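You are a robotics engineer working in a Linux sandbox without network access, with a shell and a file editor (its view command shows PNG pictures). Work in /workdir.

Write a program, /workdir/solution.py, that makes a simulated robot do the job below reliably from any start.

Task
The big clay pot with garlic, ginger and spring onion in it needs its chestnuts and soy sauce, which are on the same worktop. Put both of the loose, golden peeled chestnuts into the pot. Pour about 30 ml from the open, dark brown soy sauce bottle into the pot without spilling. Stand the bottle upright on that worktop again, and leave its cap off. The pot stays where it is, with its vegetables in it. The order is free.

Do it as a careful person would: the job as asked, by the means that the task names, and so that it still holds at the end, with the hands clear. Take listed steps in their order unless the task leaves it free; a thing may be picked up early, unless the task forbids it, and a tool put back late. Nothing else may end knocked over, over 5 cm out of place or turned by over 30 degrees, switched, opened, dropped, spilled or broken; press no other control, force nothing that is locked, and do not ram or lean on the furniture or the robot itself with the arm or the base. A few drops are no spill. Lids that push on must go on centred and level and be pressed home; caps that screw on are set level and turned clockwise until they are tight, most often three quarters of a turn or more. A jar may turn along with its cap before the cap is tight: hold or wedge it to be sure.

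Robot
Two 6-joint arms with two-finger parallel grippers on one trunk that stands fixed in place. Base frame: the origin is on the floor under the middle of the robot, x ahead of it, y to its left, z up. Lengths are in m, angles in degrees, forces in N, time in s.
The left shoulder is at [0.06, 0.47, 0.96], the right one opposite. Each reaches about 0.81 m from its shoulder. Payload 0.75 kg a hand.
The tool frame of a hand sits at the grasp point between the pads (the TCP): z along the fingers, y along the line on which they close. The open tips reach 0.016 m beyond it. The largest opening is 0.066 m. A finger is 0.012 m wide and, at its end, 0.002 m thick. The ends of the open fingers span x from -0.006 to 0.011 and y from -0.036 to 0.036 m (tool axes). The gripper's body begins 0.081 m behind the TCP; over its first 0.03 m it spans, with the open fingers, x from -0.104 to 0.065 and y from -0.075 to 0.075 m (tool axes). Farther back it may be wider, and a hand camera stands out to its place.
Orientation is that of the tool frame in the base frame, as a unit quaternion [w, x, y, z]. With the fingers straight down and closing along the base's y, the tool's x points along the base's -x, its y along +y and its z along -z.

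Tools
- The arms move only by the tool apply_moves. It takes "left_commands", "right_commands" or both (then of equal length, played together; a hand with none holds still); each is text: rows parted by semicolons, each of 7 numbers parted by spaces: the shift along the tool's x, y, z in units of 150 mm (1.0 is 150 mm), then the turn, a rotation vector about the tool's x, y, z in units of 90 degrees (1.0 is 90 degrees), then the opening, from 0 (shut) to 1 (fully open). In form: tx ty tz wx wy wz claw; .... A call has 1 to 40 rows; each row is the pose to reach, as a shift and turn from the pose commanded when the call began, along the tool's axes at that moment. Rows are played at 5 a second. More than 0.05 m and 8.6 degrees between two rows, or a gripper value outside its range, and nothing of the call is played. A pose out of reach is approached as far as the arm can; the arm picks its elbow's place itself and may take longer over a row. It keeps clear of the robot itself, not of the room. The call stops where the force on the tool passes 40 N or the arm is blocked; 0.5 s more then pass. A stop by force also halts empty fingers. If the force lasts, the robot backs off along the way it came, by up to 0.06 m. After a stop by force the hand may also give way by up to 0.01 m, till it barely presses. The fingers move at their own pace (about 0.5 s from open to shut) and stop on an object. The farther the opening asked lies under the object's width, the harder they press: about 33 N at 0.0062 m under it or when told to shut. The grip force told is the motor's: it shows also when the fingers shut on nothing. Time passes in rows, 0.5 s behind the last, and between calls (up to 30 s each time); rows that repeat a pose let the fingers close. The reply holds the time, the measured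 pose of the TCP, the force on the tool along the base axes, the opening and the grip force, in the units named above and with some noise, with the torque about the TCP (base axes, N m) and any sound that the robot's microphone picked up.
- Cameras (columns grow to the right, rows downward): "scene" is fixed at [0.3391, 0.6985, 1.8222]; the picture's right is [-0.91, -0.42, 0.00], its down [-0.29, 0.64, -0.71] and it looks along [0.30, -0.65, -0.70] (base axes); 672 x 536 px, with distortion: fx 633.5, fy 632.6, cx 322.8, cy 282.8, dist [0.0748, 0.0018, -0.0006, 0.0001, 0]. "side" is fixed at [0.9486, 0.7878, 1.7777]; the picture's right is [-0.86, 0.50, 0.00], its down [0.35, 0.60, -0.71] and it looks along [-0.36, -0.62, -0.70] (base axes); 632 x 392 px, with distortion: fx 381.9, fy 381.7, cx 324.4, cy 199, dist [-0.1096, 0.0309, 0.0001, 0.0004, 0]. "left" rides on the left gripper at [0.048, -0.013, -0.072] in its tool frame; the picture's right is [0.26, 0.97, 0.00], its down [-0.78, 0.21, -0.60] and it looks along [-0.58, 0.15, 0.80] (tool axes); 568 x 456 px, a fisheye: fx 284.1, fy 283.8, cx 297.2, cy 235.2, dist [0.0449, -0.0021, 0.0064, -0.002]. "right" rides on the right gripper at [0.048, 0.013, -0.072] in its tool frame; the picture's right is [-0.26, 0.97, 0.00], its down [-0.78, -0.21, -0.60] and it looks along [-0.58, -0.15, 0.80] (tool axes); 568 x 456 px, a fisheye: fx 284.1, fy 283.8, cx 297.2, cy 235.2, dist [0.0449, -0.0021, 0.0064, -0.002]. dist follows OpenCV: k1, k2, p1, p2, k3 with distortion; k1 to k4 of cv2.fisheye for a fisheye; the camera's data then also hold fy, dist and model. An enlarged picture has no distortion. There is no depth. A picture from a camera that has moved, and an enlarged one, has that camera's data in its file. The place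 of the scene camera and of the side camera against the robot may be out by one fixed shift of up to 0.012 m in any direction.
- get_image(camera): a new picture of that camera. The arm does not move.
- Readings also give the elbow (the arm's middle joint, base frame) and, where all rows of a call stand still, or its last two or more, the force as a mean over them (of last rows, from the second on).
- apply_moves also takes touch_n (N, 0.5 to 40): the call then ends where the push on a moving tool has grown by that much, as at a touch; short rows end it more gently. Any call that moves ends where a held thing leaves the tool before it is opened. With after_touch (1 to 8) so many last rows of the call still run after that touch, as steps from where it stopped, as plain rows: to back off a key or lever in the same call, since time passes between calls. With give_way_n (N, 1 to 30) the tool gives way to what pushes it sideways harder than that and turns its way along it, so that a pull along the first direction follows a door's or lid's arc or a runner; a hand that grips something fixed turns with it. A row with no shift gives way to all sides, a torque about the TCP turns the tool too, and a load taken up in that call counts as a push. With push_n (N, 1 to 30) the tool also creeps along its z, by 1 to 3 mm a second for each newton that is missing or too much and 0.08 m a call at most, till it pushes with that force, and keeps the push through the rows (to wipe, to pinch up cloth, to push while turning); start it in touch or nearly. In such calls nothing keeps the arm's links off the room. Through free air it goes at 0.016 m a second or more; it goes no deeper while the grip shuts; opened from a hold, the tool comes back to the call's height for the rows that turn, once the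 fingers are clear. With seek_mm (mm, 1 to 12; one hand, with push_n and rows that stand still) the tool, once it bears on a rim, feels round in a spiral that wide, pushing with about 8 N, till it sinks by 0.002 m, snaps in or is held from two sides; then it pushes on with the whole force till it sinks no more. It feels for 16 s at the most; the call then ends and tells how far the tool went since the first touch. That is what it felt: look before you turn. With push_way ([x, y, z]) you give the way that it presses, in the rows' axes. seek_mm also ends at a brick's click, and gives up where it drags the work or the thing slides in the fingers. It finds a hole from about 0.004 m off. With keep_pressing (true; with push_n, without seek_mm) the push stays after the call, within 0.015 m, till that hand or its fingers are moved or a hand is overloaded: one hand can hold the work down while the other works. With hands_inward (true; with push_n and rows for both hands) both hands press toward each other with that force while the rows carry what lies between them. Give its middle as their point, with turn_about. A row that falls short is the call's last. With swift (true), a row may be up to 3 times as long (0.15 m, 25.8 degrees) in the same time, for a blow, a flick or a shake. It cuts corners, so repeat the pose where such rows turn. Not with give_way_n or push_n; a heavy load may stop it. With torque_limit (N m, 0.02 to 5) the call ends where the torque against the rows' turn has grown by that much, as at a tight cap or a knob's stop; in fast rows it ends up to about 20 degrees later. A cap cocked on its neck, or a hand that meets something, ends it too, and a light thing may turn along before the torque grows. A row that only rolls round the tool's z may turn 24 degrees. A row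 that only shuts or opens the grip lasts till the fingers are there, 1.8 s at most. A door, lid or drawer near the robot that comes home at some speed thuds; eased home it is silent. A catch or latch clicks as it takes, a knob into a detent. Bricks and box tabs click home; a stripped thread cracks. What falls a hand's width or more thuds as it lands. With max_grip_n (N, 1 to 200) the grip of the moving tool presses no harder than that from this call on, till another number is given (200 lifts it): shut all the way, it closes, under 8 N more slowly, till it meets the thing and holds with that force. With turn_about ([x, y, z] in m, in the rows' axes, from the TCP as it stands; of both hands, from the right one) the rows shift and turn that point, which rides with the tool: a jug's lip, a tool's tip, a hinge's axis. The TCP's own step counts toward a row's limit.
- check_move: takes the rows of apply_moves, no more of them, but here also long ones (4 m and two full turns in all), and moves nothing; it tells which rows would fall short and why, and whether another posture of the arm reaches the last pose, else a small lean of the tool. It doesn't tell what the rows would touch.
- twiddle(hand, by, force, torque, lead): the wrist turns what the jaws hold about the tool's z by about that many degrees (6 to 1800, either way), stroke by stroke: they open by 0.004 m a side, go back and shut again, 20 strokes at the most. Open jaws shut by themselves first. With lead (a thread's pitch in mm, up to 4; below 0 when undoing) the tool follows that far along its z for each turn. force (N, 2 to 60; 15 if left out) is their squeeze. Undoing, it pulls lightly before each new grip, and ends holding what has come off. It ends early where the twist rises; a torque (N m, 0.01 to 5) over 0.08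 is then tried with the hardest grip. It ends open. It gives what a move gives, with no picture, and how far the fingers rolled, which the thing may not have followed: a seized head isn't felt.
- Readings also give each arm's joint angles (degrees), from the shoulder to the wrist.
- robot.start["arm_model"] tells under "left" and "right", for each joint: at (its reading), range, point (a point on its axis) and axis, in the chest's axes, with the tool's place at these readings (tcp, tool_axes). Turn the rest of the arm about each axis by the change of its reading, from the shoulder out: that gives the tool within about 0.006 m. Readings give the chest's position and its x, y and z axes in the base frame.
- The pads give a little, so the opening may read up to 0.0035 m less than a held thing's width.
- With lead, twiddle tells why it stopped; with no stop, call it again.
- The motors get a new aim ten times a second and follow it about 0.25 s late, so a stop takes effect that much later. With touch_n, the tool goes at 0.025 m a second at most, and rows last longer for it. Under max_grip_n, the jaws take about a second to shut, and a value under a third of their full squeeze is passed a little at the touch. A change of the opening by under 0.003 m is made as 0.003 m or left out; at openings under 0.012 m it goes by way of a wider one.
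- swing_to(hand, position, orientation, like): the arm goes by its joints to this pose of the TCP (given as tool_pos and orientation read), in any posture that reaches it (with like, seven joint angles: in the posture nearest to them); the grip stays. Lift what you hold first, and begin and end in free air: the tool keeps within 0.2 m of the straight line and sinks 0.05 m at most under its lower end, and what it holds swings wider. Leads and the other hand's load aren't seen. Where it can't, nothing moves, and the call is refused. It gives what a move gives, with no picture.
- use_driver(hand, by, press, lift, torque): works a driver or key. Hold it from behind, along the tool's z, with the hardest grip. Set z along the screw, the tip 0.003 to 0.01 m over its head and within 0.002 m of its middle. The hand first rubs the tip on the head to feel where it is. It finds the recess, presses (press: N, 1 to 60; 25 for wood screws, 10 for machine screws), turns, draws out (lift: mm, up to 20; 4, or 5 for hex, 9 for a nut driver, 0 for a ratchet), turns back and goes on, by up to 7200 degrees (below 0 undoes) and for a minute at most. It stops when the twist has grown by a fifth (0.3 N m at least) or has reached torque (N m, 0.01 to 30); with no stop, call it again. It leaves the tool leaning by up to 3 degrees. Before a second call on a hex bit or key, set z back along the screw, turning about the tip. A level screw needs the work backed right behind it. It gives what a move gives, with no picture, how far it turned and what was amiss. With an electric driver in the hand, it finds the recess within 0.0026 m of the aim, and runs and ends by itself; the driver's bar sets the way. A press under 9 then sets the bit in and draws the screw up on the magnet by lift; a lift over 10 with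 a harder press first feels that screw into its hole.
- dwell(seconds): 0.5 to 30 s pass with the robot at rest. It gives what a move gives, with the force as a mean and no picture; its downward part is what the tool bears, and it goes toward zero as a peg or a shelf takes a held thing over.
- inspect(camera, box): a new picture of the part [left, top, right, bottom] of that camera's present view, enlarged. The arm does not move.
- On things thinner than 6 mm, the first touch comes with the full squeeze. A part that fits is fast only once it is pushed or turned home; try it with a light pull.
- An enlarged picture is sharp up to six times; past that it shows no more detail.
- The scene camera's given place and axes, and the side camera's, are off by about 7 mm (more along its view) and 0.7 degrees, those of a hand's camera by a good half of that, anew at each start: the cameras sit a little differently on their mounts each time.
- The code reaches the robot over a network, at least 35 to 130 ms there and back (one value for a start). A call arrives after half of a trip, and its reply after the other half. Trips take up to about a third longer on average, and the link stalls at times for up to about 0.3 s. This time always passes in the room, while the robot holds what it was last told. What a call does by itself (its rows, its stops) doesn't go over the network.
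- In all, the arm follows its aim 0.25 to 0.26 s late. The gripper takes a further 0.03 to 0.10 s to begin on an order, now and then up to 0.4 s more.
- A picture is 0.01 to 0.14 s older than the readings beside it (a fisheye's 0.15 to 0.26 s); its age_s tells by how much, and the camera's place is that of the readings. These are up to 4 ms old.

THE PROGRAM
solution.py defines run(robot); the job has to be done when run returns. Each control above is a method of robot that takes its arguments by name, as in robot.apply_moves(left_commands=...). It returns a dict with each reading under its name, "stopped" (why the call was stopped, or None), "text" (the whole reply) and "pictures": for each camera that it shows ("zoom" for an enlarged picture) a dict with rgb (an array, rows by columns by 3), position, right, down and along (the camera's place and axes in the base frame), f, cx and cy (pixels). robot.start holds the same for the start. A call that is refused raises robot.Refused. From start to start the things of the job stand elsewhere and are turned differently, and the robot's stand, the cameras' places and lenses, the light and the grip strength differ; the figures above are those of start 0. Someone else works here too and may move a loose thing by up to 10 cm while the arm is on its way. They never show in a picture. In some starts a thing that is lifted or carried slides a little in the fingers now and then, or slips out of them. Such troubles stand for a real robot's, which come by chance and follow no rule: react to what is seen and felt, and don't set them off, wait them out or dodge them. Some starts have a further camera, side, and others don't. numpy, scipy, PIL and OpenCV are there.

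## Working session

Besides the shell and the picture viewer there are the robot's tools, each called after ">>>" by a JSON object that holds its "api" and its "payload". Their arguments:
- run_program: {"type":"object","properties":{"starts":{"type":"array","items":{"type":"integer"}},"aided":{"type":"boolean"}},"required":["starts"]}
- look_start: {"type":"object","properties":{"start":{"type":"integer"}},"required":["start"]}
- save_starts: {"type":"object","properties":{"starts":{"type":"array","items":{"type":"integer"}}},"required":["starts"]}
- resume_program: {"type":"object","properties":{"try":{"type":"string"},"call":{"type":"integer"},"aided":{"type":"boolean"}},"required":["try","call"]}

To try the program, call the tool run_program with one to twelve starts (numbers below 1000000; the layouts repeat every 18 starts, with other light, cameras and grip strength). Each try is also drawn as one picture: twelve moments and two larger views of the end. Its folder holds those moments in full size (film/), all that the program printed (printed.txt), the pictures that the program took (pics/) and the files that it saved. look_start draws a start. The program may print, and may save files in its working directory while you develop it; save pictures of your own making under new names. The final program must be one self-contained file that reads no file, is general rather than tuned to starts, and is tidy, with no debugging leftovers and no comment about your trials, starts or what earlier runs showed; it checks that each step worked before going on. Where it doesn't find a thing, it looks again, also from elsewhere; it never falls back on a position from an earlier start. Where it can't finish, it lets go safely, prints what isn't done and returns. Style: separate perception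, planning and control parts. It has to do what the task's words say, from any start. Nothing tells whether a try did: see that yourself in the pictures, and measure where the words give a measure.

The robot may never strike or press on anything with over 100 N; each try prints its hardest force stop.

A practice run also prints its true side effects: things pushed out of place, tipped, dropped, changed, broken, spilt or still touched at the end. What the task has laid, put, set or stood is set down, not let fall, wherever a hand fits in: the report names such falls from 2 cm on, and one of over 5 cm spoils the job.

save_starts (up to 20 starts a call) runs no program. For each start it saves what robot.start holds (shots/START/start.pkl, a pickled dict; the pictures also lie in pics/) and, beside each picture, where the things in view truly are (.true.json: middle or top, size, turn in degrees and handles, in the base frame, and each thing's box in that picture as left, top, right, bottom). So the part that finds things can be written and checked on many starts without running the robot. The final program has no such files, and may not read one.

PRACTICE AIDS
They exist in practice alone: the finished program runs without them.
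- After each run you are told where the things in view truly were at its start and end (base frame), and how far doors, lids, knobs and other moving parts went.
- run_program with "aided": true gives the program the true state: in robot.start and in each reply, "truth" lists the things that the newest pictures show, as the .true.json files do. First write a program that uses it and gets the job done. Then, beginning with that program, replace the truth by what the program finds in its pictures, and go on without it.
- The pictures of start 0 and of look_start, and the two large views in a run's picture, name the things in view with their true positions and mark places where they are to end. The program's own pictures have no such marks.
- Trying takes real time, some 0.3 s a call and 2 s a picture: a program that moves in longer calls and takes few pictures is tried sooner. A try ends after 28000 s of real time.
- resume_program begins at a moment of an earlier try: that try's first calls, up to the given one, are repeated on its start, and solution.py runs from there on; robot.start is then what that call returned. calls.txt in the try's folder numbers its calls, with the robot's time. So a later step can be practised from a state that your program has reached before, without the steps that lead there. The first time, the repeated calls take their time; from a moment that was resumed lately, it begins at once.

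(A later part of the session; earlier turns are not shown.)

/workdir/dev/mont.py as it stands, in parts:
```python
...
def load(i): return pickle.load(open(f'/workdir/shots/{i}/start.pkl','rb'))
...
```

View /workdir/dev/m0.png

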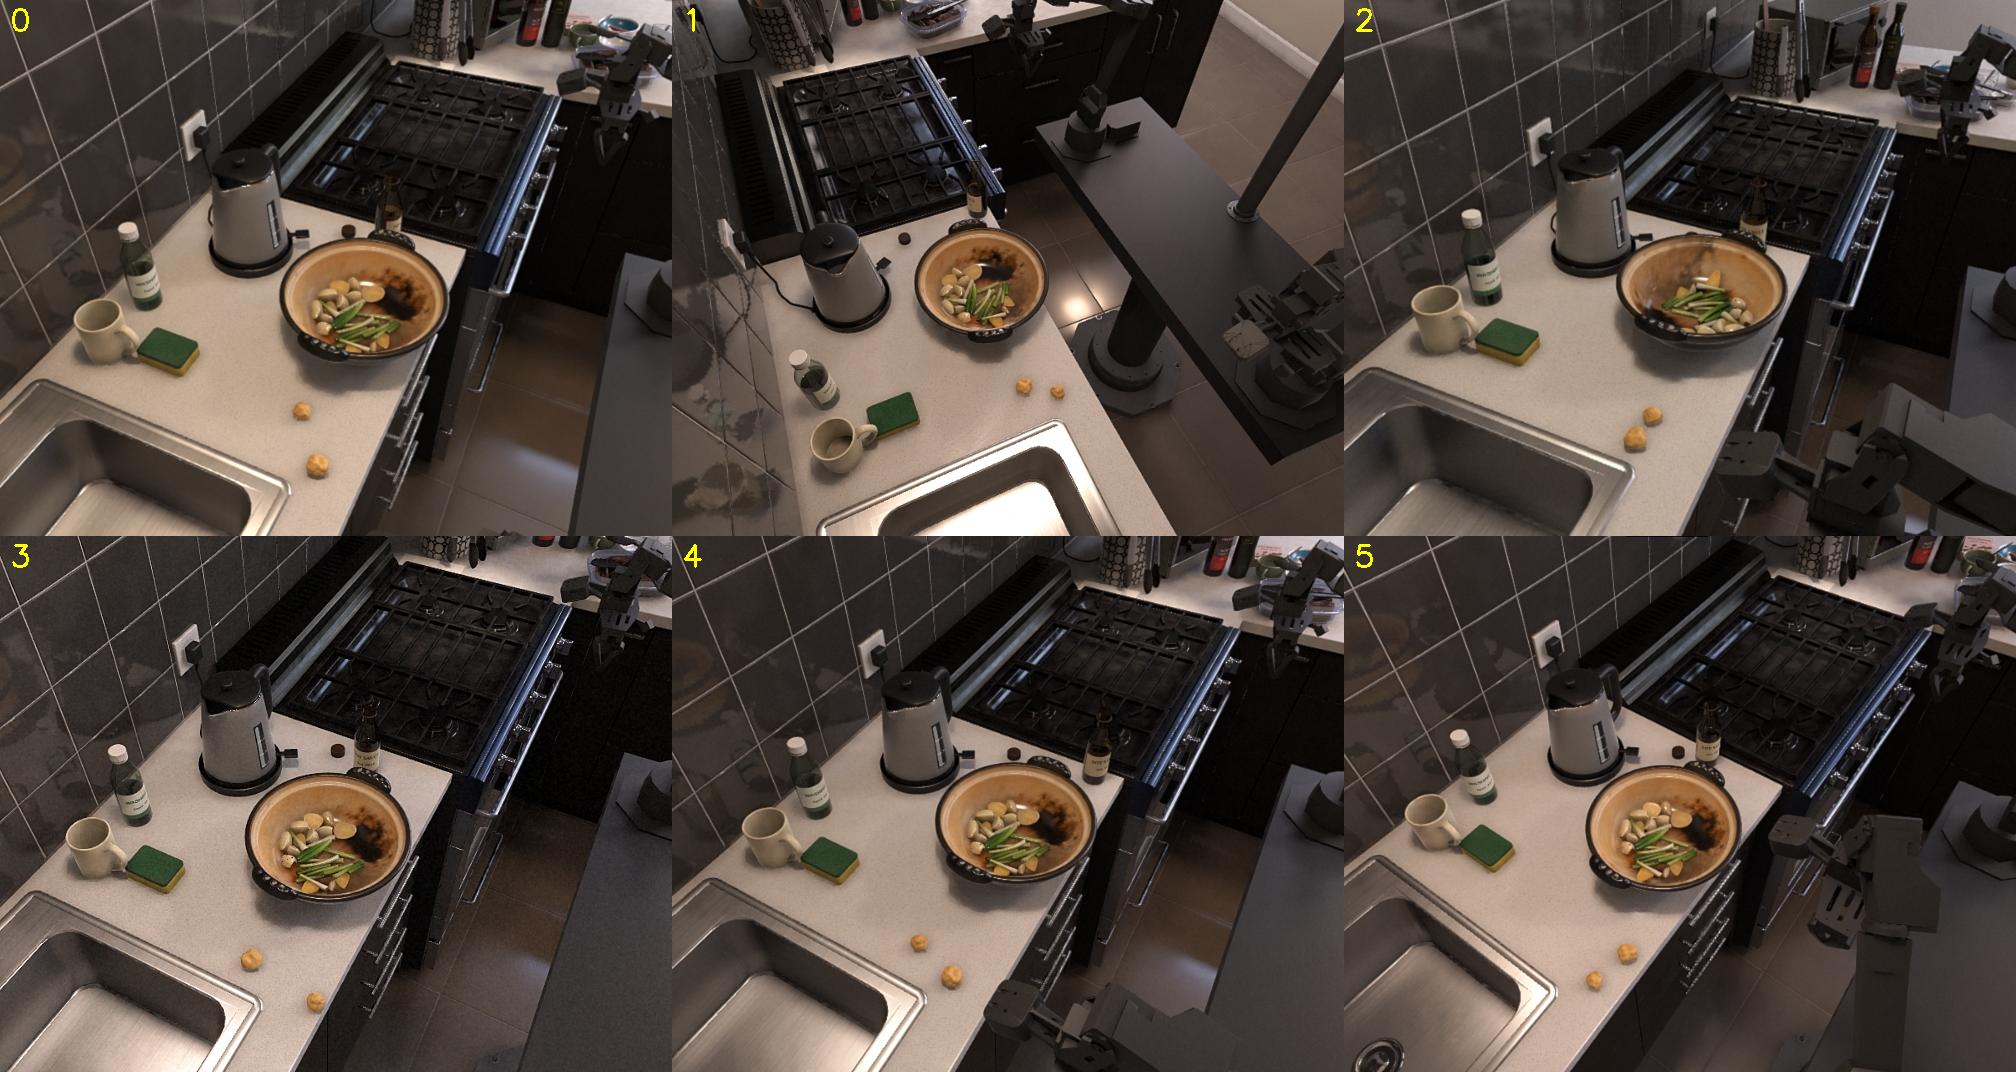

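View /workdir/dev/m1.png

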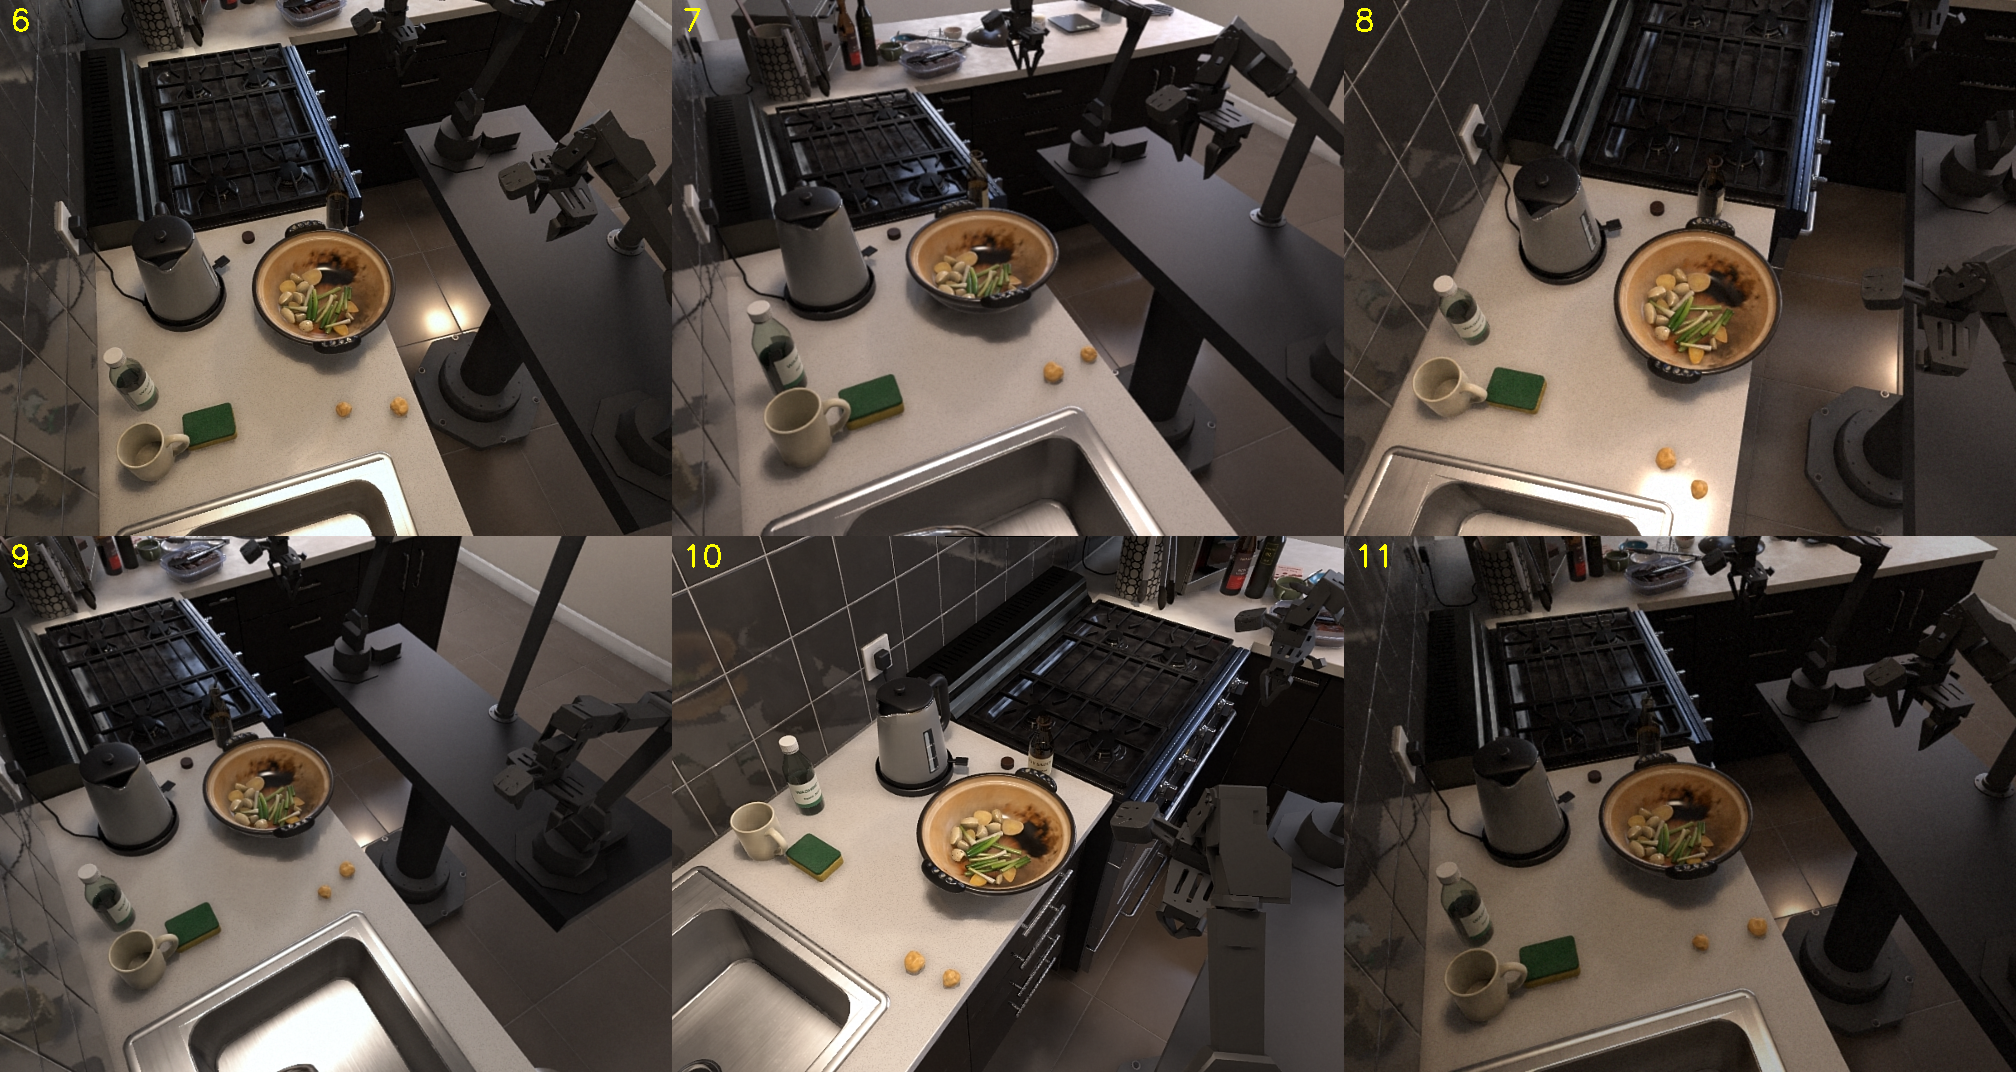

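View /workdir/dev/m2.png

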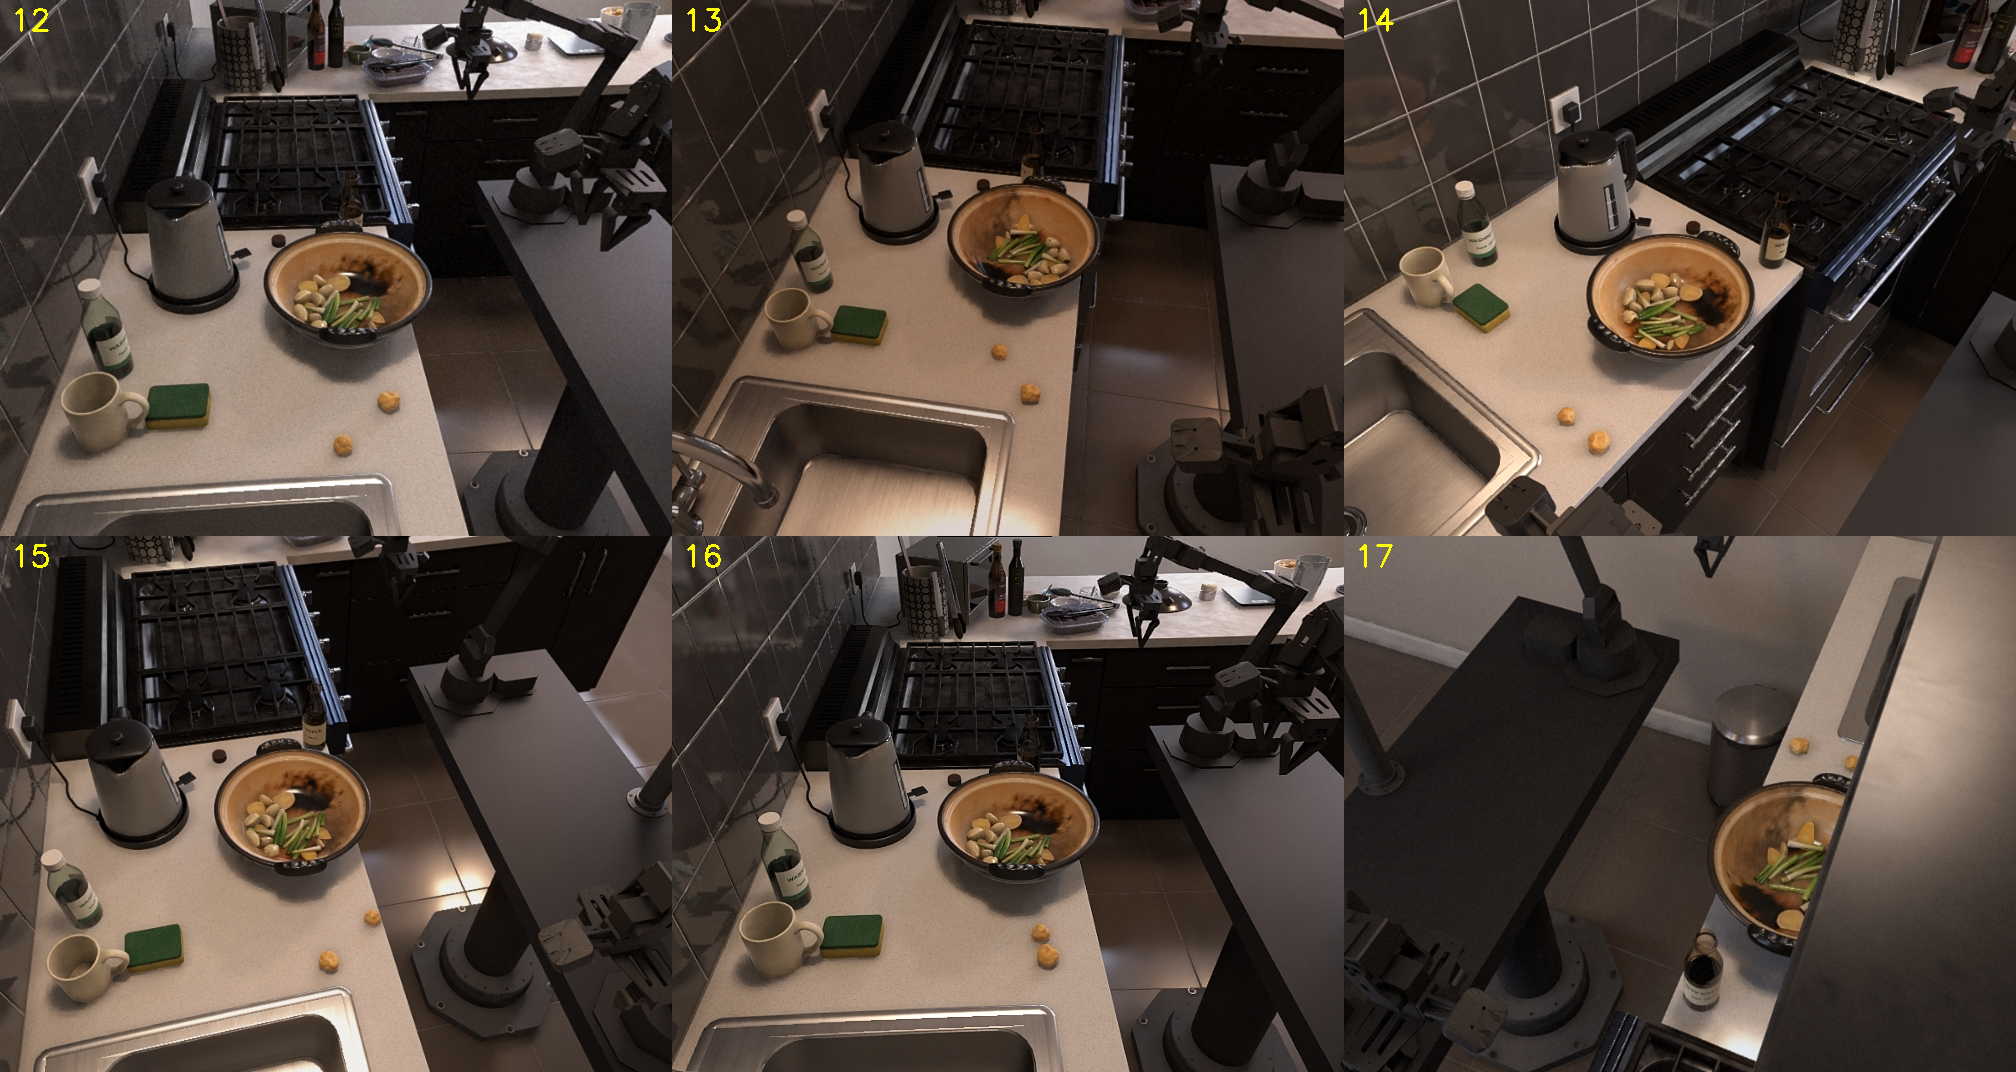

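```bash
cd /workdir; cat > dev/tr.py <<'E'
import json,glob
def truth(i):
    out=[]
    for f in sorted(glob.glob(f'/workdir/shots/{i}/pics/*.true.json')):
        for t in json.load(open(f))['things']:
            k=(t['name'],tuple(t.get('centre',t.get('top'))))
            if k not in [(o['name'],tuple(o.get('centre',o.get('top')))) for o in out]: out.append(t)
    return out
if __name__=='__main__':
    for i in range(18):
        print('---',i)
        for t in sorted(truth(i),key=lambda t:t['name']):
            if 'knob' in t['name'] or 'dial' in t['name'] or 'burner' in t['name']: continue
            print('  ',t['name'],t.get('centre',t.get('top')),t.get('size'),t.get('yaw'),t.get('foot_top_z',''),t.get('handles',''))
E
python3 dev/tr.py
```

```text
--- 0
   clay pot [0.62, -0.08, 0.965] [0.31, 0.35, 0.109] 180.0 [0.91, 1.019] [[0.623, -0.243, 1.006], [0.635, 0.082, 1.006]]
   peeled chestnut [0.569, 0.232, 0.921] [0.035, 0.038, 0.024] 56.0 [0.906, 0.937] 
   peeled chestnut [0.637, 0.15, 0.921] [0.03, 0.031, 0.024] 43.0 [0.905, 0.936] 
   sink unit worktop [0.808, -0.067, 0.91] [0.612, 0.596] -90.0  
   soy sauce bottle [0.661, -0.32, 1.004] [0.054, 0.054, 0.188] -67.0 [0.91, 1.098] 
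--- 1
   clay pot [0.629, 0.032, 0.965] [0.31, 0.35, 0.109] 170.0 [0.91, 1.019] [[0.604, -0.129, 1.006], [0.671, 0.189, 1.006]]
   peeled chestnut [0.634, 0.285, 0.921] [0.035, 0.038, 0.024] 86.0 [0.906, 0.937] 
   peeled chestnut [0.571, 0.323, 0.921] [0.03, 0.031, 0.024] -150.0 [0.905, 0.936] 
   sink unit worktop [0.808, 0.033, 0.91] [0.612, 0.596] -90.0  
   soy sauce bottle [0.533, -0.24, 1.004] [0.054, 0.054, 0.188] 81.0 [0.91, 1.098] 
--- 2
   clay pot [0.636, -0.081, 0.965] [0.31, 0.35, 0.109] -6.0 [0.91, 1.019] [[0.65, 0.081, 1.006], [0.604, -0.241, 1.006]]
   peeled chestnut [0.613, 0.232, 0.921] [0.035, 0.038, 0.024] 166.0 [0.906, 0.937] 
   peeled chestnut [0.611, 0.18, 0.921] [0.03, 0.031, 0.024] 98.0 [0.905, 0.936] 
   sink unit worktop [0.808, -0.067, 0.91] [0.612, 0.596] -90.0  
   soy sauce bottle [0.617, -0.33, 1.004] [0.054, 0.054, 0.188] -175.0 [0.91, 1.098] 
--- 3
   clay pot [0.632, 0.061, 0.965] [0.31, 0.35, 0.109] 174.0 [0.91, 1.019] [[0.618, -0.101, 1.006], [0.664, 0.221, 1.006]]
   peeled chestnut [0.65, 0.319, 0.921] [0.035, 0.038, 0.024] -70.0 [0.906, 0.937] 
   peeled chestnut [0.514, 0.337, 0.921] [0.03, 0.031, 0.024] -139.0 [0.905, 0.936] 
   sink unit worktop [0.808, 0.033, 0.91] [0.612, 0.596] -90.0  
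   soy sauce bottle [0.669, -0.192, 1.004] [0.054, 0.054, 0.188] -157.0 [0.91, 1.098] 
--- 4
   clay pot [0.62, 0.02, 0.965] [0.31, 0.35, 0.109] 180.0 [0.91, 1.019] [[0.623, -0.143, 1.006], [0.635, 0.182, 1.006]]
   peeled chestnut [0.575, 0.329, 0.921] [0.035, 0.038, 0.024] 51.0 [0.906, 0.937] 
   peeled chestnut [0.658, 0.301, 0.921] [0.03, 0.031, 0.024] -107.0 [0.905, 0.936] 
   sink unit worktop [0.808, 0.033, 0.91] [0.612, 0.596] -90.0  
   soy sauce bottle [0.559, -0.244, 1.004] [0.054, 0.054, 0.188] -115.0 [0.91, 1.098] 
--- 5
   clay pot [0.62, 0.02, 0.965] [0.31, 0.35, 0.109] 180.0 [0.91, 1.019] [[0.623, -0.143, 1.006], [0.635, 0.182, 1.006]]
   garlic clove [0.576, 0.076, 0.926] [0.025, 0.013, 0.01] 111.0 [0.919, 0.932] 
   ginger slice [0.57, 0.051, 0.924] [0.037, 0.036, 0.004] 180.0 [0.92, 0.927] 
   ginger slice [0.607, 0.109, 0.935] [0.031, 0.049, 0.004] 169.0 [0.921, 0.948] 
   peeled chestnut [0.535, 0.253, 0.921] [0.035, 0.038, 0.024] 109.0 [0.906, 0.937] 
   peeled chestnut [0.553, 0.325, 0.921] [0.03, 0.031, 0.024] 29.0 [0.905, 0.936] 
   sink unit worktop [0.808, 0.033, 0.91] [0.612, 0.596] -90.0  
   soy sauce bottle [0.683, -0.241, 1.004] [0.054, 0.054, 0.188] -110.0 [0.91, 1.098] 
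   spring onion piece [0.557, 0.017, 0.926] [0.039, 0.007, 0.006] -113.0 [0.921, 0.931] 
   spring onion piece [0.568, 0.028, 0.927] [0.071, 0.013, 0.006] -107.0 [0.92, 0.934] 
   spring onion piece [0.585, 0.037, 0.928] [0.065, 0.011, 0.008] 61.0 [0.919, 0.936] 
--- 6
   clay pot [0.62, 0.02, 0.965] [0.31, 0.35, 0.109] 180.0 [0.91, 1.019] [[0.623, -0.143, 1.006], [0.635, 0.182, 1.006]]
   garlic clove [0.576, 0.076, 0.926] [0.025, 0.013, 0.01] 111.0 [0.919, 0.932] 
   ginger slice [0.57, 0.051, 0.924] [0.037, 0.036, 0.004] 180.0 [0.92, 0.927] 
   peeled chestnut [0.542, 0.3, 0.921] [0.035, 0.038, 0.024] -16.0 [0.906, 0.937] 
   peeled chestnut [0.651, 0.276, 0.921] [0.03, 0.031, 0.024] 65.0 [0.905, 0.936] 
   sink unit worktop [0.808, 0.033, 0.91] [0.612, 0.596] -90.0  
   soy sauce bottle [0.522, -0.208, 1.004] [0.054, 0.054, 0.188] -3.0 [0.91, 1.098] 
   spring onion piece [0.557, 0.017, 0.926] [0.039, 0.007, 0.006] -113.0 [0.921, 0.931] 
   spring onion piece [0.568, 0.028, 0.927] [0.071, 0.013, 0.006] -107.0 [0.92, 0.934] 
   spring onion piece [0.585, 0.037, 0.928] [0.065, 0.011, 0.008] 61.0 [0.919, 0.936] 
--- 7
   clay pot [0.62, 0.02, 0.965] [0.31, 0.35, 0.109] 180.0 [0.91, 1.019] [[0.623, -0.143, 1.006], [0.635, 0.182, 1.006]]
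   garlic clove [0.576, 0.076, 0.926] [0.025, 0.013, 0.01] 111.0 [0.919, 0.932] 
   ginger slice [0.57, 0.051, 0.924] [0.037, 0.036, 0.004] 180.0 [0.92, 0.927] 
   ginger slice [0.607, 0.109, 0.935] [0.031, 0.049, 0.004] 169.0 [0.921, 0.948] 
   peeled chestnut [0.6, 0.302, 0.921] [0.035, 0.038, 0.024] 155.0 [0.906, 0.937] 
   peeled chestnut [0.52, 0.289, 0.921] [0.03, 0.031, 0.024] 154.0 [0.905, 0.936] 
   sink unit worktop [0.808, 0.033, 0.91] [0.612, 0.596] -90.0  
   soy sauce bottle [0.537, -0.219, 1.004] [0.054, 0.054, 0.188] -74.0 [0.91, 1.098] 
   spring onion piece [0.557, 0.017, 0.926] [0.039, 0.007, 0.006] -113.0 [0.921, 0.931] 
   spring onion piece [0.568, 0.028, 0.927] [0.071, 0.013, 0.006] -107.0 [0.92, 0.934] 
   spring onion piece [0.607, 0.09, 0.931] [0.06, 0.01, 0.008] 5.0 [0.921, 0.94] 
   spring onion piece [0.585, 0.037, 0.928] [0.065, 0.011, 0.008] 61.0 [0.919, 0.936] 
--- 8
   clay pot [0.62, 0.07, 0.965] [0.31, 0.35, 0.109] 180.0 [0.91, 1.019] [[0.623, -0.093, 1.006], [0.635, 0.232, 1.006]]
   garlic clove [0.576, 0.126, 0.926] [0.025, 0.013, 0.01] 111.0 [0.919, 0.932] 
   ginger slice [0.57, 0.101, 0.924] [0.037, 0.036, 0.004] 180.0 [0.92, 0.927] 
   ginger slice [0.607, 0.159, 0.935] [0.031, 0.049, 0.004] 169.0 [0.921, 0.948] 
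   peeled chestnut [0.619, 0.352, 0.921] [0.035, 0.038, 0.024] 167.0 [0.906, 0.937] 
   peeled chestnut [0.556, 0.388, 0.921] [0.03, 0.031, 0.024] -39.0 [0.905, 0.936] 
   sink unit worktop [0.808, 0.083, 0.91] [0.612, 0.596] -90.0  
   soy sauce bottle [0.638, -0.184, 1.004] [0.054, 0.054, 0.188] -40.0 [0.91, 1.098] 
   spring onion piece [0.557, 0.067, 0.926] [0.039, 0.007, 0.006] -113.0 [0.921, 0.931] 
   spring onion piece [0.568, 0.078, 0.927] [0.071, 0.013, 0.006] -107.0 [0.92, 0.934] 
   spring onion piece [0.585, 0.087, 0.928] [0.065, 0.011, 0.008] 61.0 [0.919, 0.936] 
--- 9
   clay pot [0.62, 0.02, 0.965] [0.31, 0.35, 0.109] 180.0 [0.91, 1.019] [[0.623, -0.143, 1.006], [0.635, 0.182, 1.006]]
   peeled chestnut [0.563, 0.282, 0.921] [0.035, 0.038, 0.024] 140.0 [0.906, 0.937] 
   peeled chestnut [0.636, 0.303, 0.921] [0.03, 0.031, 0.024] -25.0 [0.905, 0.936] 
   sink unit worktop [0.808, 0.033, 0.91] [0.612, 0.596] -90.0  
   soy sauce bottle [0.627, -0.248, 1.004] [0.054, 0.054, 0.188] 7.0 [0.91, 1.098] 
--- 10
   clay pot [0.62, 0.02, 0.965] [0.31, 0.35, 0.109] 180.0 [0.91, 1.019] [[0.623, -0.143, 1.006], [0.635, 0.182, 1.006]]
   garlic clove [0.576, 0.076, 0.926] [0.025, 0.013, 0.01] 111.0 [0.919, 0.932] 
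   ginger slice [0.57, 0.051, 0.924] [0.037, 0.036, 0.004] 180.0 [0.92, 0.927] 
   peeled chestnut [0.601, 0.301, 0.921] [0.035, 0.038, 0.024] -139.0 [0.906, 0.937] 
   peeled chestnut [0.532, 0.288, 0.921] [0.03, 0.031, 0.024] -31.0 [0.905, 0.936] 
   sink unit worktop [0.808, 0.033, 0.91] [0.612, 0.596] -90.0  
   soy sauce bottle [0.665, -0.223, 1.004] [0.054, 0.054, 0.188] -154.0 [0.91, 1.098] 
   spring onion piece [0.557, 0.017, 0.926] [0.039, 0.007, 0.006] -113.0 [0.921, 0.931] 
   spring onion piece [0.568, 0.028, 0.927] [0.071, 0.013, 0.006] -107.0 [0.92, 0.934] 
--- 11
   clay pot [0.62, 0.02, 0.965] [0.31, 0.35, 0.109] 180.0 [0.91, 1.019] [[0.623, -0.143, 1.006], [0.635, 0.182, 1.006]]
   garlic clove [0.576, 0.076, 0.926] [0.025, 0.013, 0.01] 111.0 [0.919, 0.932] 
   ginger slice [0.57, 0.051, 0.924] [0.037, 0.036, 0.004] 180.0 [0.92, 0.927] 
   peeled chestnut [0.537, 0.271, 0.921] [0.035, 0.038, 0.024] -154.0 [0.906, 0.937] 
   peeled chestnut [0.647, 0.272, 0.921] [0.03, 0.031, 0.024] -11.0 [0.905, 0.936] 
   sink unit worktop [0.808, 0.033, 0.91] [0.612, 0.596] -90.0  
   soy sauce bottle [0.608, -0.247, 1.004] [0.054, 0.054, 0.188] -15.0 [0.91, 1.098] 
   spring onion piece [0.557, 0.017, 0.926] [0.039, 0.007, 0.006] -113.0 [0.921, 0.931] 
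   spring onion piece [0.568, 0.028, 0.927] [0.071, 0.013, 0.006] -107.0 [0.92, 0.934] 
--- 12
   clay pot [0.62, 0.02, 0.965] [0.31, 0.35, 0.109] 180.0 [0.91, 1.019] [[0.623, -0.143, 1.006], [0.635, 0.182, 1.006]]
   garlic clove [0.576, 0.076, 0.926] [0.025, 0.013, 0.01] 111.0 [0.919, 0.932] 
   ginger slice [0.57, 0.051, 0.924] [0.037, 0.036, 0.004] 180.0 [0.92, 0.927] 
   ginger slice [0.607, 0.109, 0.935] [0.031, 0.049, 0.004] 169.0 [0.921, 0.948] 
   peeled chestnut [0.571, 0.247, 0.921] [0.035, 0.038, 0.024] 80.0 [0.906, 0.937] 
   peeled chestnut [0.653, 0.323, 0.921] [0.03, 0.031, 0.024] 151.0 [0.905, 0.936] 
   sink unit worktop [0.808, 0.033, 0.91] [0.612, 0.596] -90.0  
   soy sauce bottle [0.592, -0.208, 1.004] [0.054, 0.054, 0.188] -93.0 [0.91, 1.098] 
   spring onion piece [0.557, 0.017, 0.926] [0.039, 0.007, 0.006] -113.0 [0.921, 0.931] 
   spring onion piece [0.568, 0.028, 0.927] [0.071, 0.013, 0.006] -107.0 [0.92, 0.934] 
   spring onion piece [0.607, 0.09, 0.931] [0.06, 0.01, 0.008] 5.0 [0.921, 0.94] 
   spring onion piece [0.585, 0.037, 0.928] [0.065, 0.011, 0.008] 61.0 [0.919, 0.936] 
--- 13
   clay pot [0.626, -0.09, 0.965] [0.31, 0.35, 0.109] -5.0 [0.91, 1.019] [[0.638, 0.073, 1.006], [0.596, -0.25, 1.006]]
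   peeled chestnut [0.57, 0.232, 0.921] [0.035, 0.038, 0.024] 59.0 [0.906, 0.937] 
   peeled chestnut [0.637, 0.151, 0.921] [0.03, 0.031, 0.024] 14.0 [0.905, 0.936] 
   sink unit worktop [0.808, -0.067, 0.91] [0.612, 0.596] -90.0  
   soy sauce bottle [0.633, -0.329, 1.004] [0.054, 0.054, 0.188] 83.0 [0.91, 1.098] 
--- 14
   clay pot [0.62, -0.03, 0.965] [0.31, 0.35, 0.109] 180.0 [0.91, 1.019] [[0.623, -0.193, 1.006], [0.635, 0.132, 1.006]]
   peeled chestnut [0.541, 0.25, 0.921] [0.035, 0.038, 0.024] 5.0 [0.906, 0.937] 
   peeled chestnut [0.616, 0.249, 0.921] [0.03, 0.031, 0.024] 55.0 [0.905, 0.936] 
   sink unit worktop [0.808, -0.017, 0.91] [0.612, 0.596] -90.0  
   soy sauce bottle [0.562, -0.298, 1.004] [0.054, 0.054, 0.188] -81.0 [0.91, 1.098] 
--- 15
   clay pot [0.62, -0.03, 0.965] [0.31, 0.35, 0.109] 180.0 [0.91, 1.019] [[0.623, -0.193, 1.006], [0.635, 0.132, 1.006]]
   peeled chestnut [0.615, 0.276, 0.921] [0.035, 0.038, 0.024] 9.0 [0.906, 0.937] 
   peeled chestnut [0.515, 0.207, 0.921] [0.03, 0.031, 0.024] -125.0 [0.905, 0.936] 
   sink unit worktop [0.808, -0.017, 0.91] [0.612, 0.596] -90.0  
   soy sauce bottle [0.527, -0.268, 1.004] [0.054, 0.054, 0.188] 137.0 [0.91, 1.098] 
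--- 16
   clay pot [0.62, 0.02, 0.965] [0.31, 0.35, 0.109] 180.0 [0.91, 1.019] [[0.623, -0.143, 1.006], [0.635, 0.182, 1.006]]
   garlic clove [0.576, 0.076, 0.926] [0.025, 0.013, 0.01] 111.0 [0.919, 0.932] 
   ginger slice [0.57, 0.051, 0.924] [0.037, 0.036, 0.004] 180.0 [0.92, 0.927] 
   ginger slice [0.607, 0.109, 0.935] [0.031, 0.049, 0.004] 169.0 [0.921, 0.948] 
   peeled chestnut [0.588, 0.288, 0.921] [0.035, 0.038, 0.024] 178.0 [0.906, 0.937] 
   peeled chestnut [0.595, 0.238, 0.921] [0.03, 0.031, 0.024] -93.0 [0.905, 0.936] 
   sink unit worktop [0.808, 0.033, 0.91] [0.612, 0.596] -90.0  
   soy sauce bottle [0.578, -0.208, 1.004] [0.054, 0.054, 0.188] 33.0 [0.91, 1.098] 
   spring onion piece [0.557, 0.017, 0.926] [0.039, 0.007, 0.006] -113.0 [0.921, 0.931] 
   spring onion piece [0.568, 0.028, 0.927] [0.071, 0.013, 0.006] -107.0 [0.92, 0.934] 
   spring onion piece [0.585, 0.037, 0.928] [0.065, 0.011, 0.008] 61.0 [0.919, 0.936] 
--- 17
   clay pot [0.62, 0.02, 0.965] [0.31, 0.35, 0.109] 180.0 [0.91, 1.019] [[0.623, -0.143, 1.006], [0.635, 0.182, 1.006]]
   peeled chestnut [0.533, 0.314, 0.921] [0.035, 0.038, 0.024] -85.0 [0.906, 0.937] 
   peeled chestnut [0.635, 0.311, 0.921] [0.03, 0.031, 0.024] -108.0 [0.905, 0.936] 
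   soy sauce bottle [0.537, -0.216, 1.004] [0.054, 0.054, 0.188] 28.0 [0.91, 1.098] 
```

```bash
cd /workdir; cat > dev/base.py <<'E'
import numpy as np, cv2, pickle, json
from scipy.spatial.transform import Rotation as Rot

def quat_to_R(q): return Rot.from_quat([q[1],q[2],q[3],q[0]]).as_matrix()
def R_to_quat(R):
    x,y,z,w=Rot.from_matrix(R).as_quat(); return [float(w),float(x),float(y),float(z)]
def tool_R(yaw,pitch,roll=0.):
    """pitch: degrees below horizontal"""
    R0=np.array([[0,0,1.],[0,1,0],[-1,0,0]])
    return Rot.from_euler('ZYX',[yaw,pitch,roll],degrees=True).as_matrix()@R0
class Cam:
    def __init__(s,p):
        s.rgb=p.get('rgb'); s.pos=np.array(p['position'],float)
        s.R=np.stack([p['right'],p['down'],p['along']],1).astype(float)
        s.K=np.array([[p['f'],0,p['cx']],[0,p.get('fy',p['f']),p['cy']],[0,0,1.]])
        s.dist=np.array(p.get('dist',[0,0,0,0,0]),float); s.fish=p.get('model')=='fisheye'
    def project(s,P):
        P=np.asarray(P,float); c=(P.reshape(-1,3)-s.pos)@s.R
        if s.fish:
            r=np.hypot(c[:,0],c[:,1])+1e-12; th=np.arctan2(r,c[:,2]); k=s.dist
            d=th*(1+k[0]*th**2+k[1]*th**4+k[2]*th**6+k[3]*th**8)
            x,y=c[:,0]*d/r,c[:,1]*d/r
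        else:
            x,y=c[:,0]/c[:,2],c[:,1]/c[:,2]; k1,k2,p1,p2,k3=s.dist; r2=x*x+y*y
            g=1+k1*r2+k2*r2**2+k3*r2**3
            x,y=x*g+2*p1*x*y+p2*(r2+2*x*x),y*g+p1*(r2+2*y*y)+2*p2*x*y
        return np.stack([x*s.K[0,0]+s.K[0,2],y*s.K[1,1]+s.K[1,2]],1).reshape(P.shape[:-1]+(2,))
    def rays(s,uv):
        uv=np.asarray(uv,float); u=uv.reshape(-1,1,2)
        n=(cv2.fisheye.undistortPoints(u,s.K,s.dist) if s.fish else cv2.undistortPoints(u,s.K,s.dist)).reshape(-1,2)
        d=np.c_[n,np.ones(len(n))]@s.R.T
        return (d/np.linalg.norm(d,axis=1,keepdims=True)).reshape(uv.shape[:-1]+(3,))
class Arm:
    def __init__(s,robot,side):
        s.robot=robot; s.side=side; s.take(robot.start); s.p,s.R=s.mp.copy(),s.mR.copy(); s.claw=1. if robot.start[side+'_grip_width']>0.064 else 0.
    def take(s,r):
        s.r=r; s.mp=np.array(r[s.side+'_tool_pos']); s.mR=quat_to_R(r[s.side+'_orientation']); return r
    def rows(s,poses,**kw):
        out=[]
        for p,R,c in poses:
            t=s.R.T@(p-s.p)/0.15; w=Rot.from_matrix(s.R.T@R).as_rotvec()/(np.pi/2)
            out.append(' '.join('%.5f'%v for v in [*t,*w,c]))
        r=s.robot.apply_moves(**{s.side+'_commands':';'.join(out)},**kw)
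        s.take(r); s.p,s.R,s.claw=poses[-1]
        if r['stopped']: print('STOP',r['stopped']); s.p,s.R=s.mp.copy(),s.mR.copy()
        return r
    def go(s,p=None,R=None,claw=None,step=0.025,turn=6,hold=1,**kw):
        p=s.p if p is None else np.array(p,float); R=s.R if R is None else R; claw=s.claw if claw is None else claw
        w=Rot.from_matrix(s.R.T@R).as_rotvec()
        n=max(1,int(np.ceil(max(np.linalg.norm(p-s.p)/step,np.degrees(np.linalg.norm(w))/turn))))
        poses=[(s.p+(p-s.p)*k/n,s.R@Rot.from_rotvec(w*k/n).as_matrix(),claw) for k in range(1,n+1)]
        poses+=[poses[-1]]*hold
        for i in range(0,len(poses),40):
            r=s.rows(poses[i:i+40],**kw)
            if r['stopped']: break
        return r
    def swing(s,p,R,like=None):
        kw={'like':like} if like is not None else {}
        r=s.robot.swing_to(hand=s.side,position=[float(v) for v in p],orientation=R_to_quat(R),**kw)
        s.take(r); s.p,s.R=np.array(p,float),R; return r
    def show(s,tag=''):
        r=s.r; e=np.degrees(Rot.from_matrix(s.R.T@s.mR).as_rotvec())
        print(tag,'t',r['t'],'pos',s.mp,'err mm',np.round((s.mp-s.p)*1000,1),'deg',np.round(e,1),'F',r[s.side+'_contact_force'],'T',r[s.side+'_wrist_torque'],'w',r[s.side+'_grip_width'],r[s.side+'_gripper_force'],'q',r[s.side+'_joint angles'])
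def thing(r,name):
    return [t for t in r['truth'] if t['name']==name]
E
cat > dev/x1.py <<'E'
def run(robot):
    s=robot.start
    print(type(s['truth']), str(s['truth'])[:600])
    b=np.array(thing(s,'soy sauce bottle')[0]['centre'])
    for c in ('scene','side'):
        if c not in s['pictures']: continue
        u,v=Cam(s['pictures'][c]).project(b)
        r=robot.inspect(camera=c,box=[int(u-45),int(v-45),int(u+45),int(v+45)])
        print(r['text']); print({k:(v if k!='rgb' else v.shape) for k,v in r['pictures']['zoom'].items()})
    A=Arm(robot,'right')
    yaw=np.degrees(np.arctan2(b[1]+0.47,b[0]-0.06))
    R=tool_R(yaw,10)
    p=b-R[:,2]*0.15+[0,0,0.02]
    r=A.swing(p+[0,0,0.08],R,like=[yaw,0,0,120,0,-30,0]); A.show('swing'); print(r['text'])
    r=A.go(p); A.show('pre'); print(r['text'], list(r['pictures']))
    r=robot.get_image(camera='right'); print(r['text'])
    u,v=Cam(r['pictures']['right']).project(b)
    r=robot.inspect(camera='right',box=[int(u-140),int(v-140),int(u+140),int(min(455,v+140))])
    print({k:(v if k!='rgb' else v.shape) for k,v in r['pictures']['zoom'].items()})
    R=tool_R(yaw,30)
    r=A.go(b-tool_R(yaw,0)[:,2]*0.10+[0,0,0.02],R); A.show('pre2')
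    r=robot.get_image(camera='right')
    u,v=Cam(r['pictures']['right']).project(b)
    r=robot.inspect(camera='right',box=[int(u-150),int(v-150),int(u+150),int(min(455,v+150))])
    robot.get_image(camera='scene')
E
cat dev/base.py dev/x1.py > solution.py
```

```text
(no output)
```

>>> {"api": "run_program", "payload": {"starts": [0], "aided": true}}

```text
start 0: the program crashed; ended at 6 s after 6 calls; force stops 0; side effects: none; picture: runs/002_start0/film.png
truly, at the start (base frame, m): peeled chestnut middle [0.569, 0.232, 0.921], turned 56.0 degrees; clay pot middle [0.62, -0.08, 0.965], turned 180.0 degrees; peeled chestnut middle [0.637, 0.15, 0.921], turned 43.0 degrees; soy sauce bottle middle [0.661, -0.32, 1.004], turned -67.0 degrees; sink unit worktop top [0.808, -0.067, 0.91], turned -90.0 degrees; front left burner knob middle [0.413, -0.504, 0.866], turned to 0.0 degrees (shut 0.0, open 270.0); rear left burner knob middle [0.413, -0.621, 0.866], turned to 0.0 degrees (shut 0.0, open 270.0); medium burner cap middle [0.598, -0.528, 0.918], turned -180.0 degrees; oven dial middle [0.413, -0.758, 0.866], turned to 0.0 degrees (shut 0.0, open 270.0)
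truly, at the end (base frame, m): peeled chestnut middle [0.569, 0.232, 0.921], turned 56.0 degrees; clay pot middle [0.62, -0.08, 0.965], turned 180.0 degrees; peeled chestnut middle [0.637, 0.15, 0.921], turned 43.0 degrees; soy sauce bottle middle [0.661, -0.32, 1.004], turned -67.0 degrees; sink unit worktop top [0.808, -0.067, 0.91], turned -90.0 degrees; medium burner cap middle [0.598, -0.528, 0.918], turned -180.0 degrees; front left burner knob middle [0.413, -0.504, 0.866], turned to 0.0 degrees (shut 0.0, open 270.0); left burner grate middle [0.703, -0.516, 0.926], turned 180.0 degrees; lid middle [0.75, -0.32, 0.918], turned -180.0 degrees; ginger slice middle [0.629, -0.151, 0.925], turned 178.0 degrees; garlic clove middle [0.666, -0.154, 0.932], turned 146.0 degrees; garlic clove middle [0.66, -0.129, 0.93], turned 26.0 degrees; spring onion piece middle [0.608, -0.099, 0.925], turned 13.0 degrees; spring onion piece middle [0.557, -0.083, 0.926], turned -113.0 degrees; ginger slice middle [0.691, -0.134, 0.933], turned 164.0 degrees; spring onion piece middle [0.651, -0.102, 0.925], turned 59.0 degrees
truly, parts that move: front left burner knob turns from 0 (shut) to 270 (open) degrees: 0 at the start, 0 to 0 on the way, 0 at the end; rear left burner knob turns from 0 (shut) to 270 (open) degrees: 0 at the start, 0 to 0 on the way, 0 at the end; oven dial turns from 0 (shut) to 270 (open) degrees: 0 at the start, 0 to 0 on the way, 0 at the end
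279] err mm [-0.2 -0.9 -2.1] deg [0.2 0.6 0.1] F [1.2, 0.5, 7.6] T [-0.04, 0.47, -0.02] w 0.0659 0.2 q [14.0, -12.6, 0.0, 122.3, 1.0, -9.1, -1.0]
t: 3.6
left_tool_pos: [0.3002, 0.4699, 1.1579]
left_orientation: [-0.003, 0.001, 1.0, -0.001]
left_contact_force: [1.5, -0.3, 0.7]
left_wrist_torque: [0.06, -0.05, 0.03]
left_grip_width: 0.0659
left_gripper_force: 0.0
left_joint angles: [-0.1, -19.3, 0.0, 90.8, 0.1, 108.9, -0.2]
left_elbow: [0.017, 0.4698, 1.2632]
right_tool_pos: [0.5175, -0.3567, 1.1279]
right_orientation: [0.634, -0.092, 0.764, 0.077]
right_contact_force: [1.2, 0.5, 7.6]
right_wrist_torque: [-0.04, 0.47, -0.02]
right_grip_width: 0.0659
right_gripper_force: 0.2
right_joint angles: [14.0, -12.6, 0.0, 122.3, 1.0, -9.1, -1.0]
right_elbow: [0.053, -0.4721, 1.266]
chest position: [-0.0, -0.0001, 0.9601]
chest axes: [[1.0, 0.0, 0.0], [0.0, 1.0, 0.0], [0.0, 0.0, 1.0]]
pre t 5.3 pos [ 0.5166 -0.3561  1.0509] err mm [-1.1 -0.3  0.9] deg [0.1 0.5 0.1] F [1.4, 0.4, 8.7] T [-0.14, 0.46, 0.01] w 0.0659 0.1 q [14.0, -5.2, 0.0, 131.4, 0.2, -25.8, -0.2]
t: 5.3
left_tool_pos: [0.3002, 0.4699, 1.1579]
left_orientation: [-0.003, 0.001, 1.0, -0.001]
left_contact_force: [0.0, -0.8, 0.3]
left_wrist_torque: [0.06, -0.01, -0.01]
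left_grip_width: 0.0659
left_gripper_force: 0.0
left_joint angles: [-0.1, -19.3, 0.0, 90.8, 0.2, 108.9, -0.2]
left_elbow: [0.017, 0.4698, 1.2632]
right_tool_pos: [0.5166, -0.3561, 1.0509]
right_orientation: [0.635, -0.093, 0.763, 0.078]
right_contact_force: [1.4, 0.4, 8.7]
right_wrist_torque: [-0.14, 0.46, 0.01]
right_grip_width: 0.0659
right_gripper_force: 0.1
right_joint angles: [14.0, -5.2, 0.0, 131.4, 0.2, -25.8, -0.2]
right_elbow: [0.0911, -0.462, 1.2641]
right joints allow a turn about the tool's z of: [170.0, -170.0]
chest position: [-0.0, -0.0001, 0.9601]
chest axes: [[1.0, 0.0, 0.0], [0.0, 1.0, 0.0], [0.0, 0.0, 1.0]] []
taken
Traceback (most recent call last):
  File "solution.py", line 83, in run
    r=robot.inspect(camera='right',box=[int(u-140),int(v-140),int(u+140),int(min(455,v+140))])
Refused: -48 is not a number from 0 to 456
```

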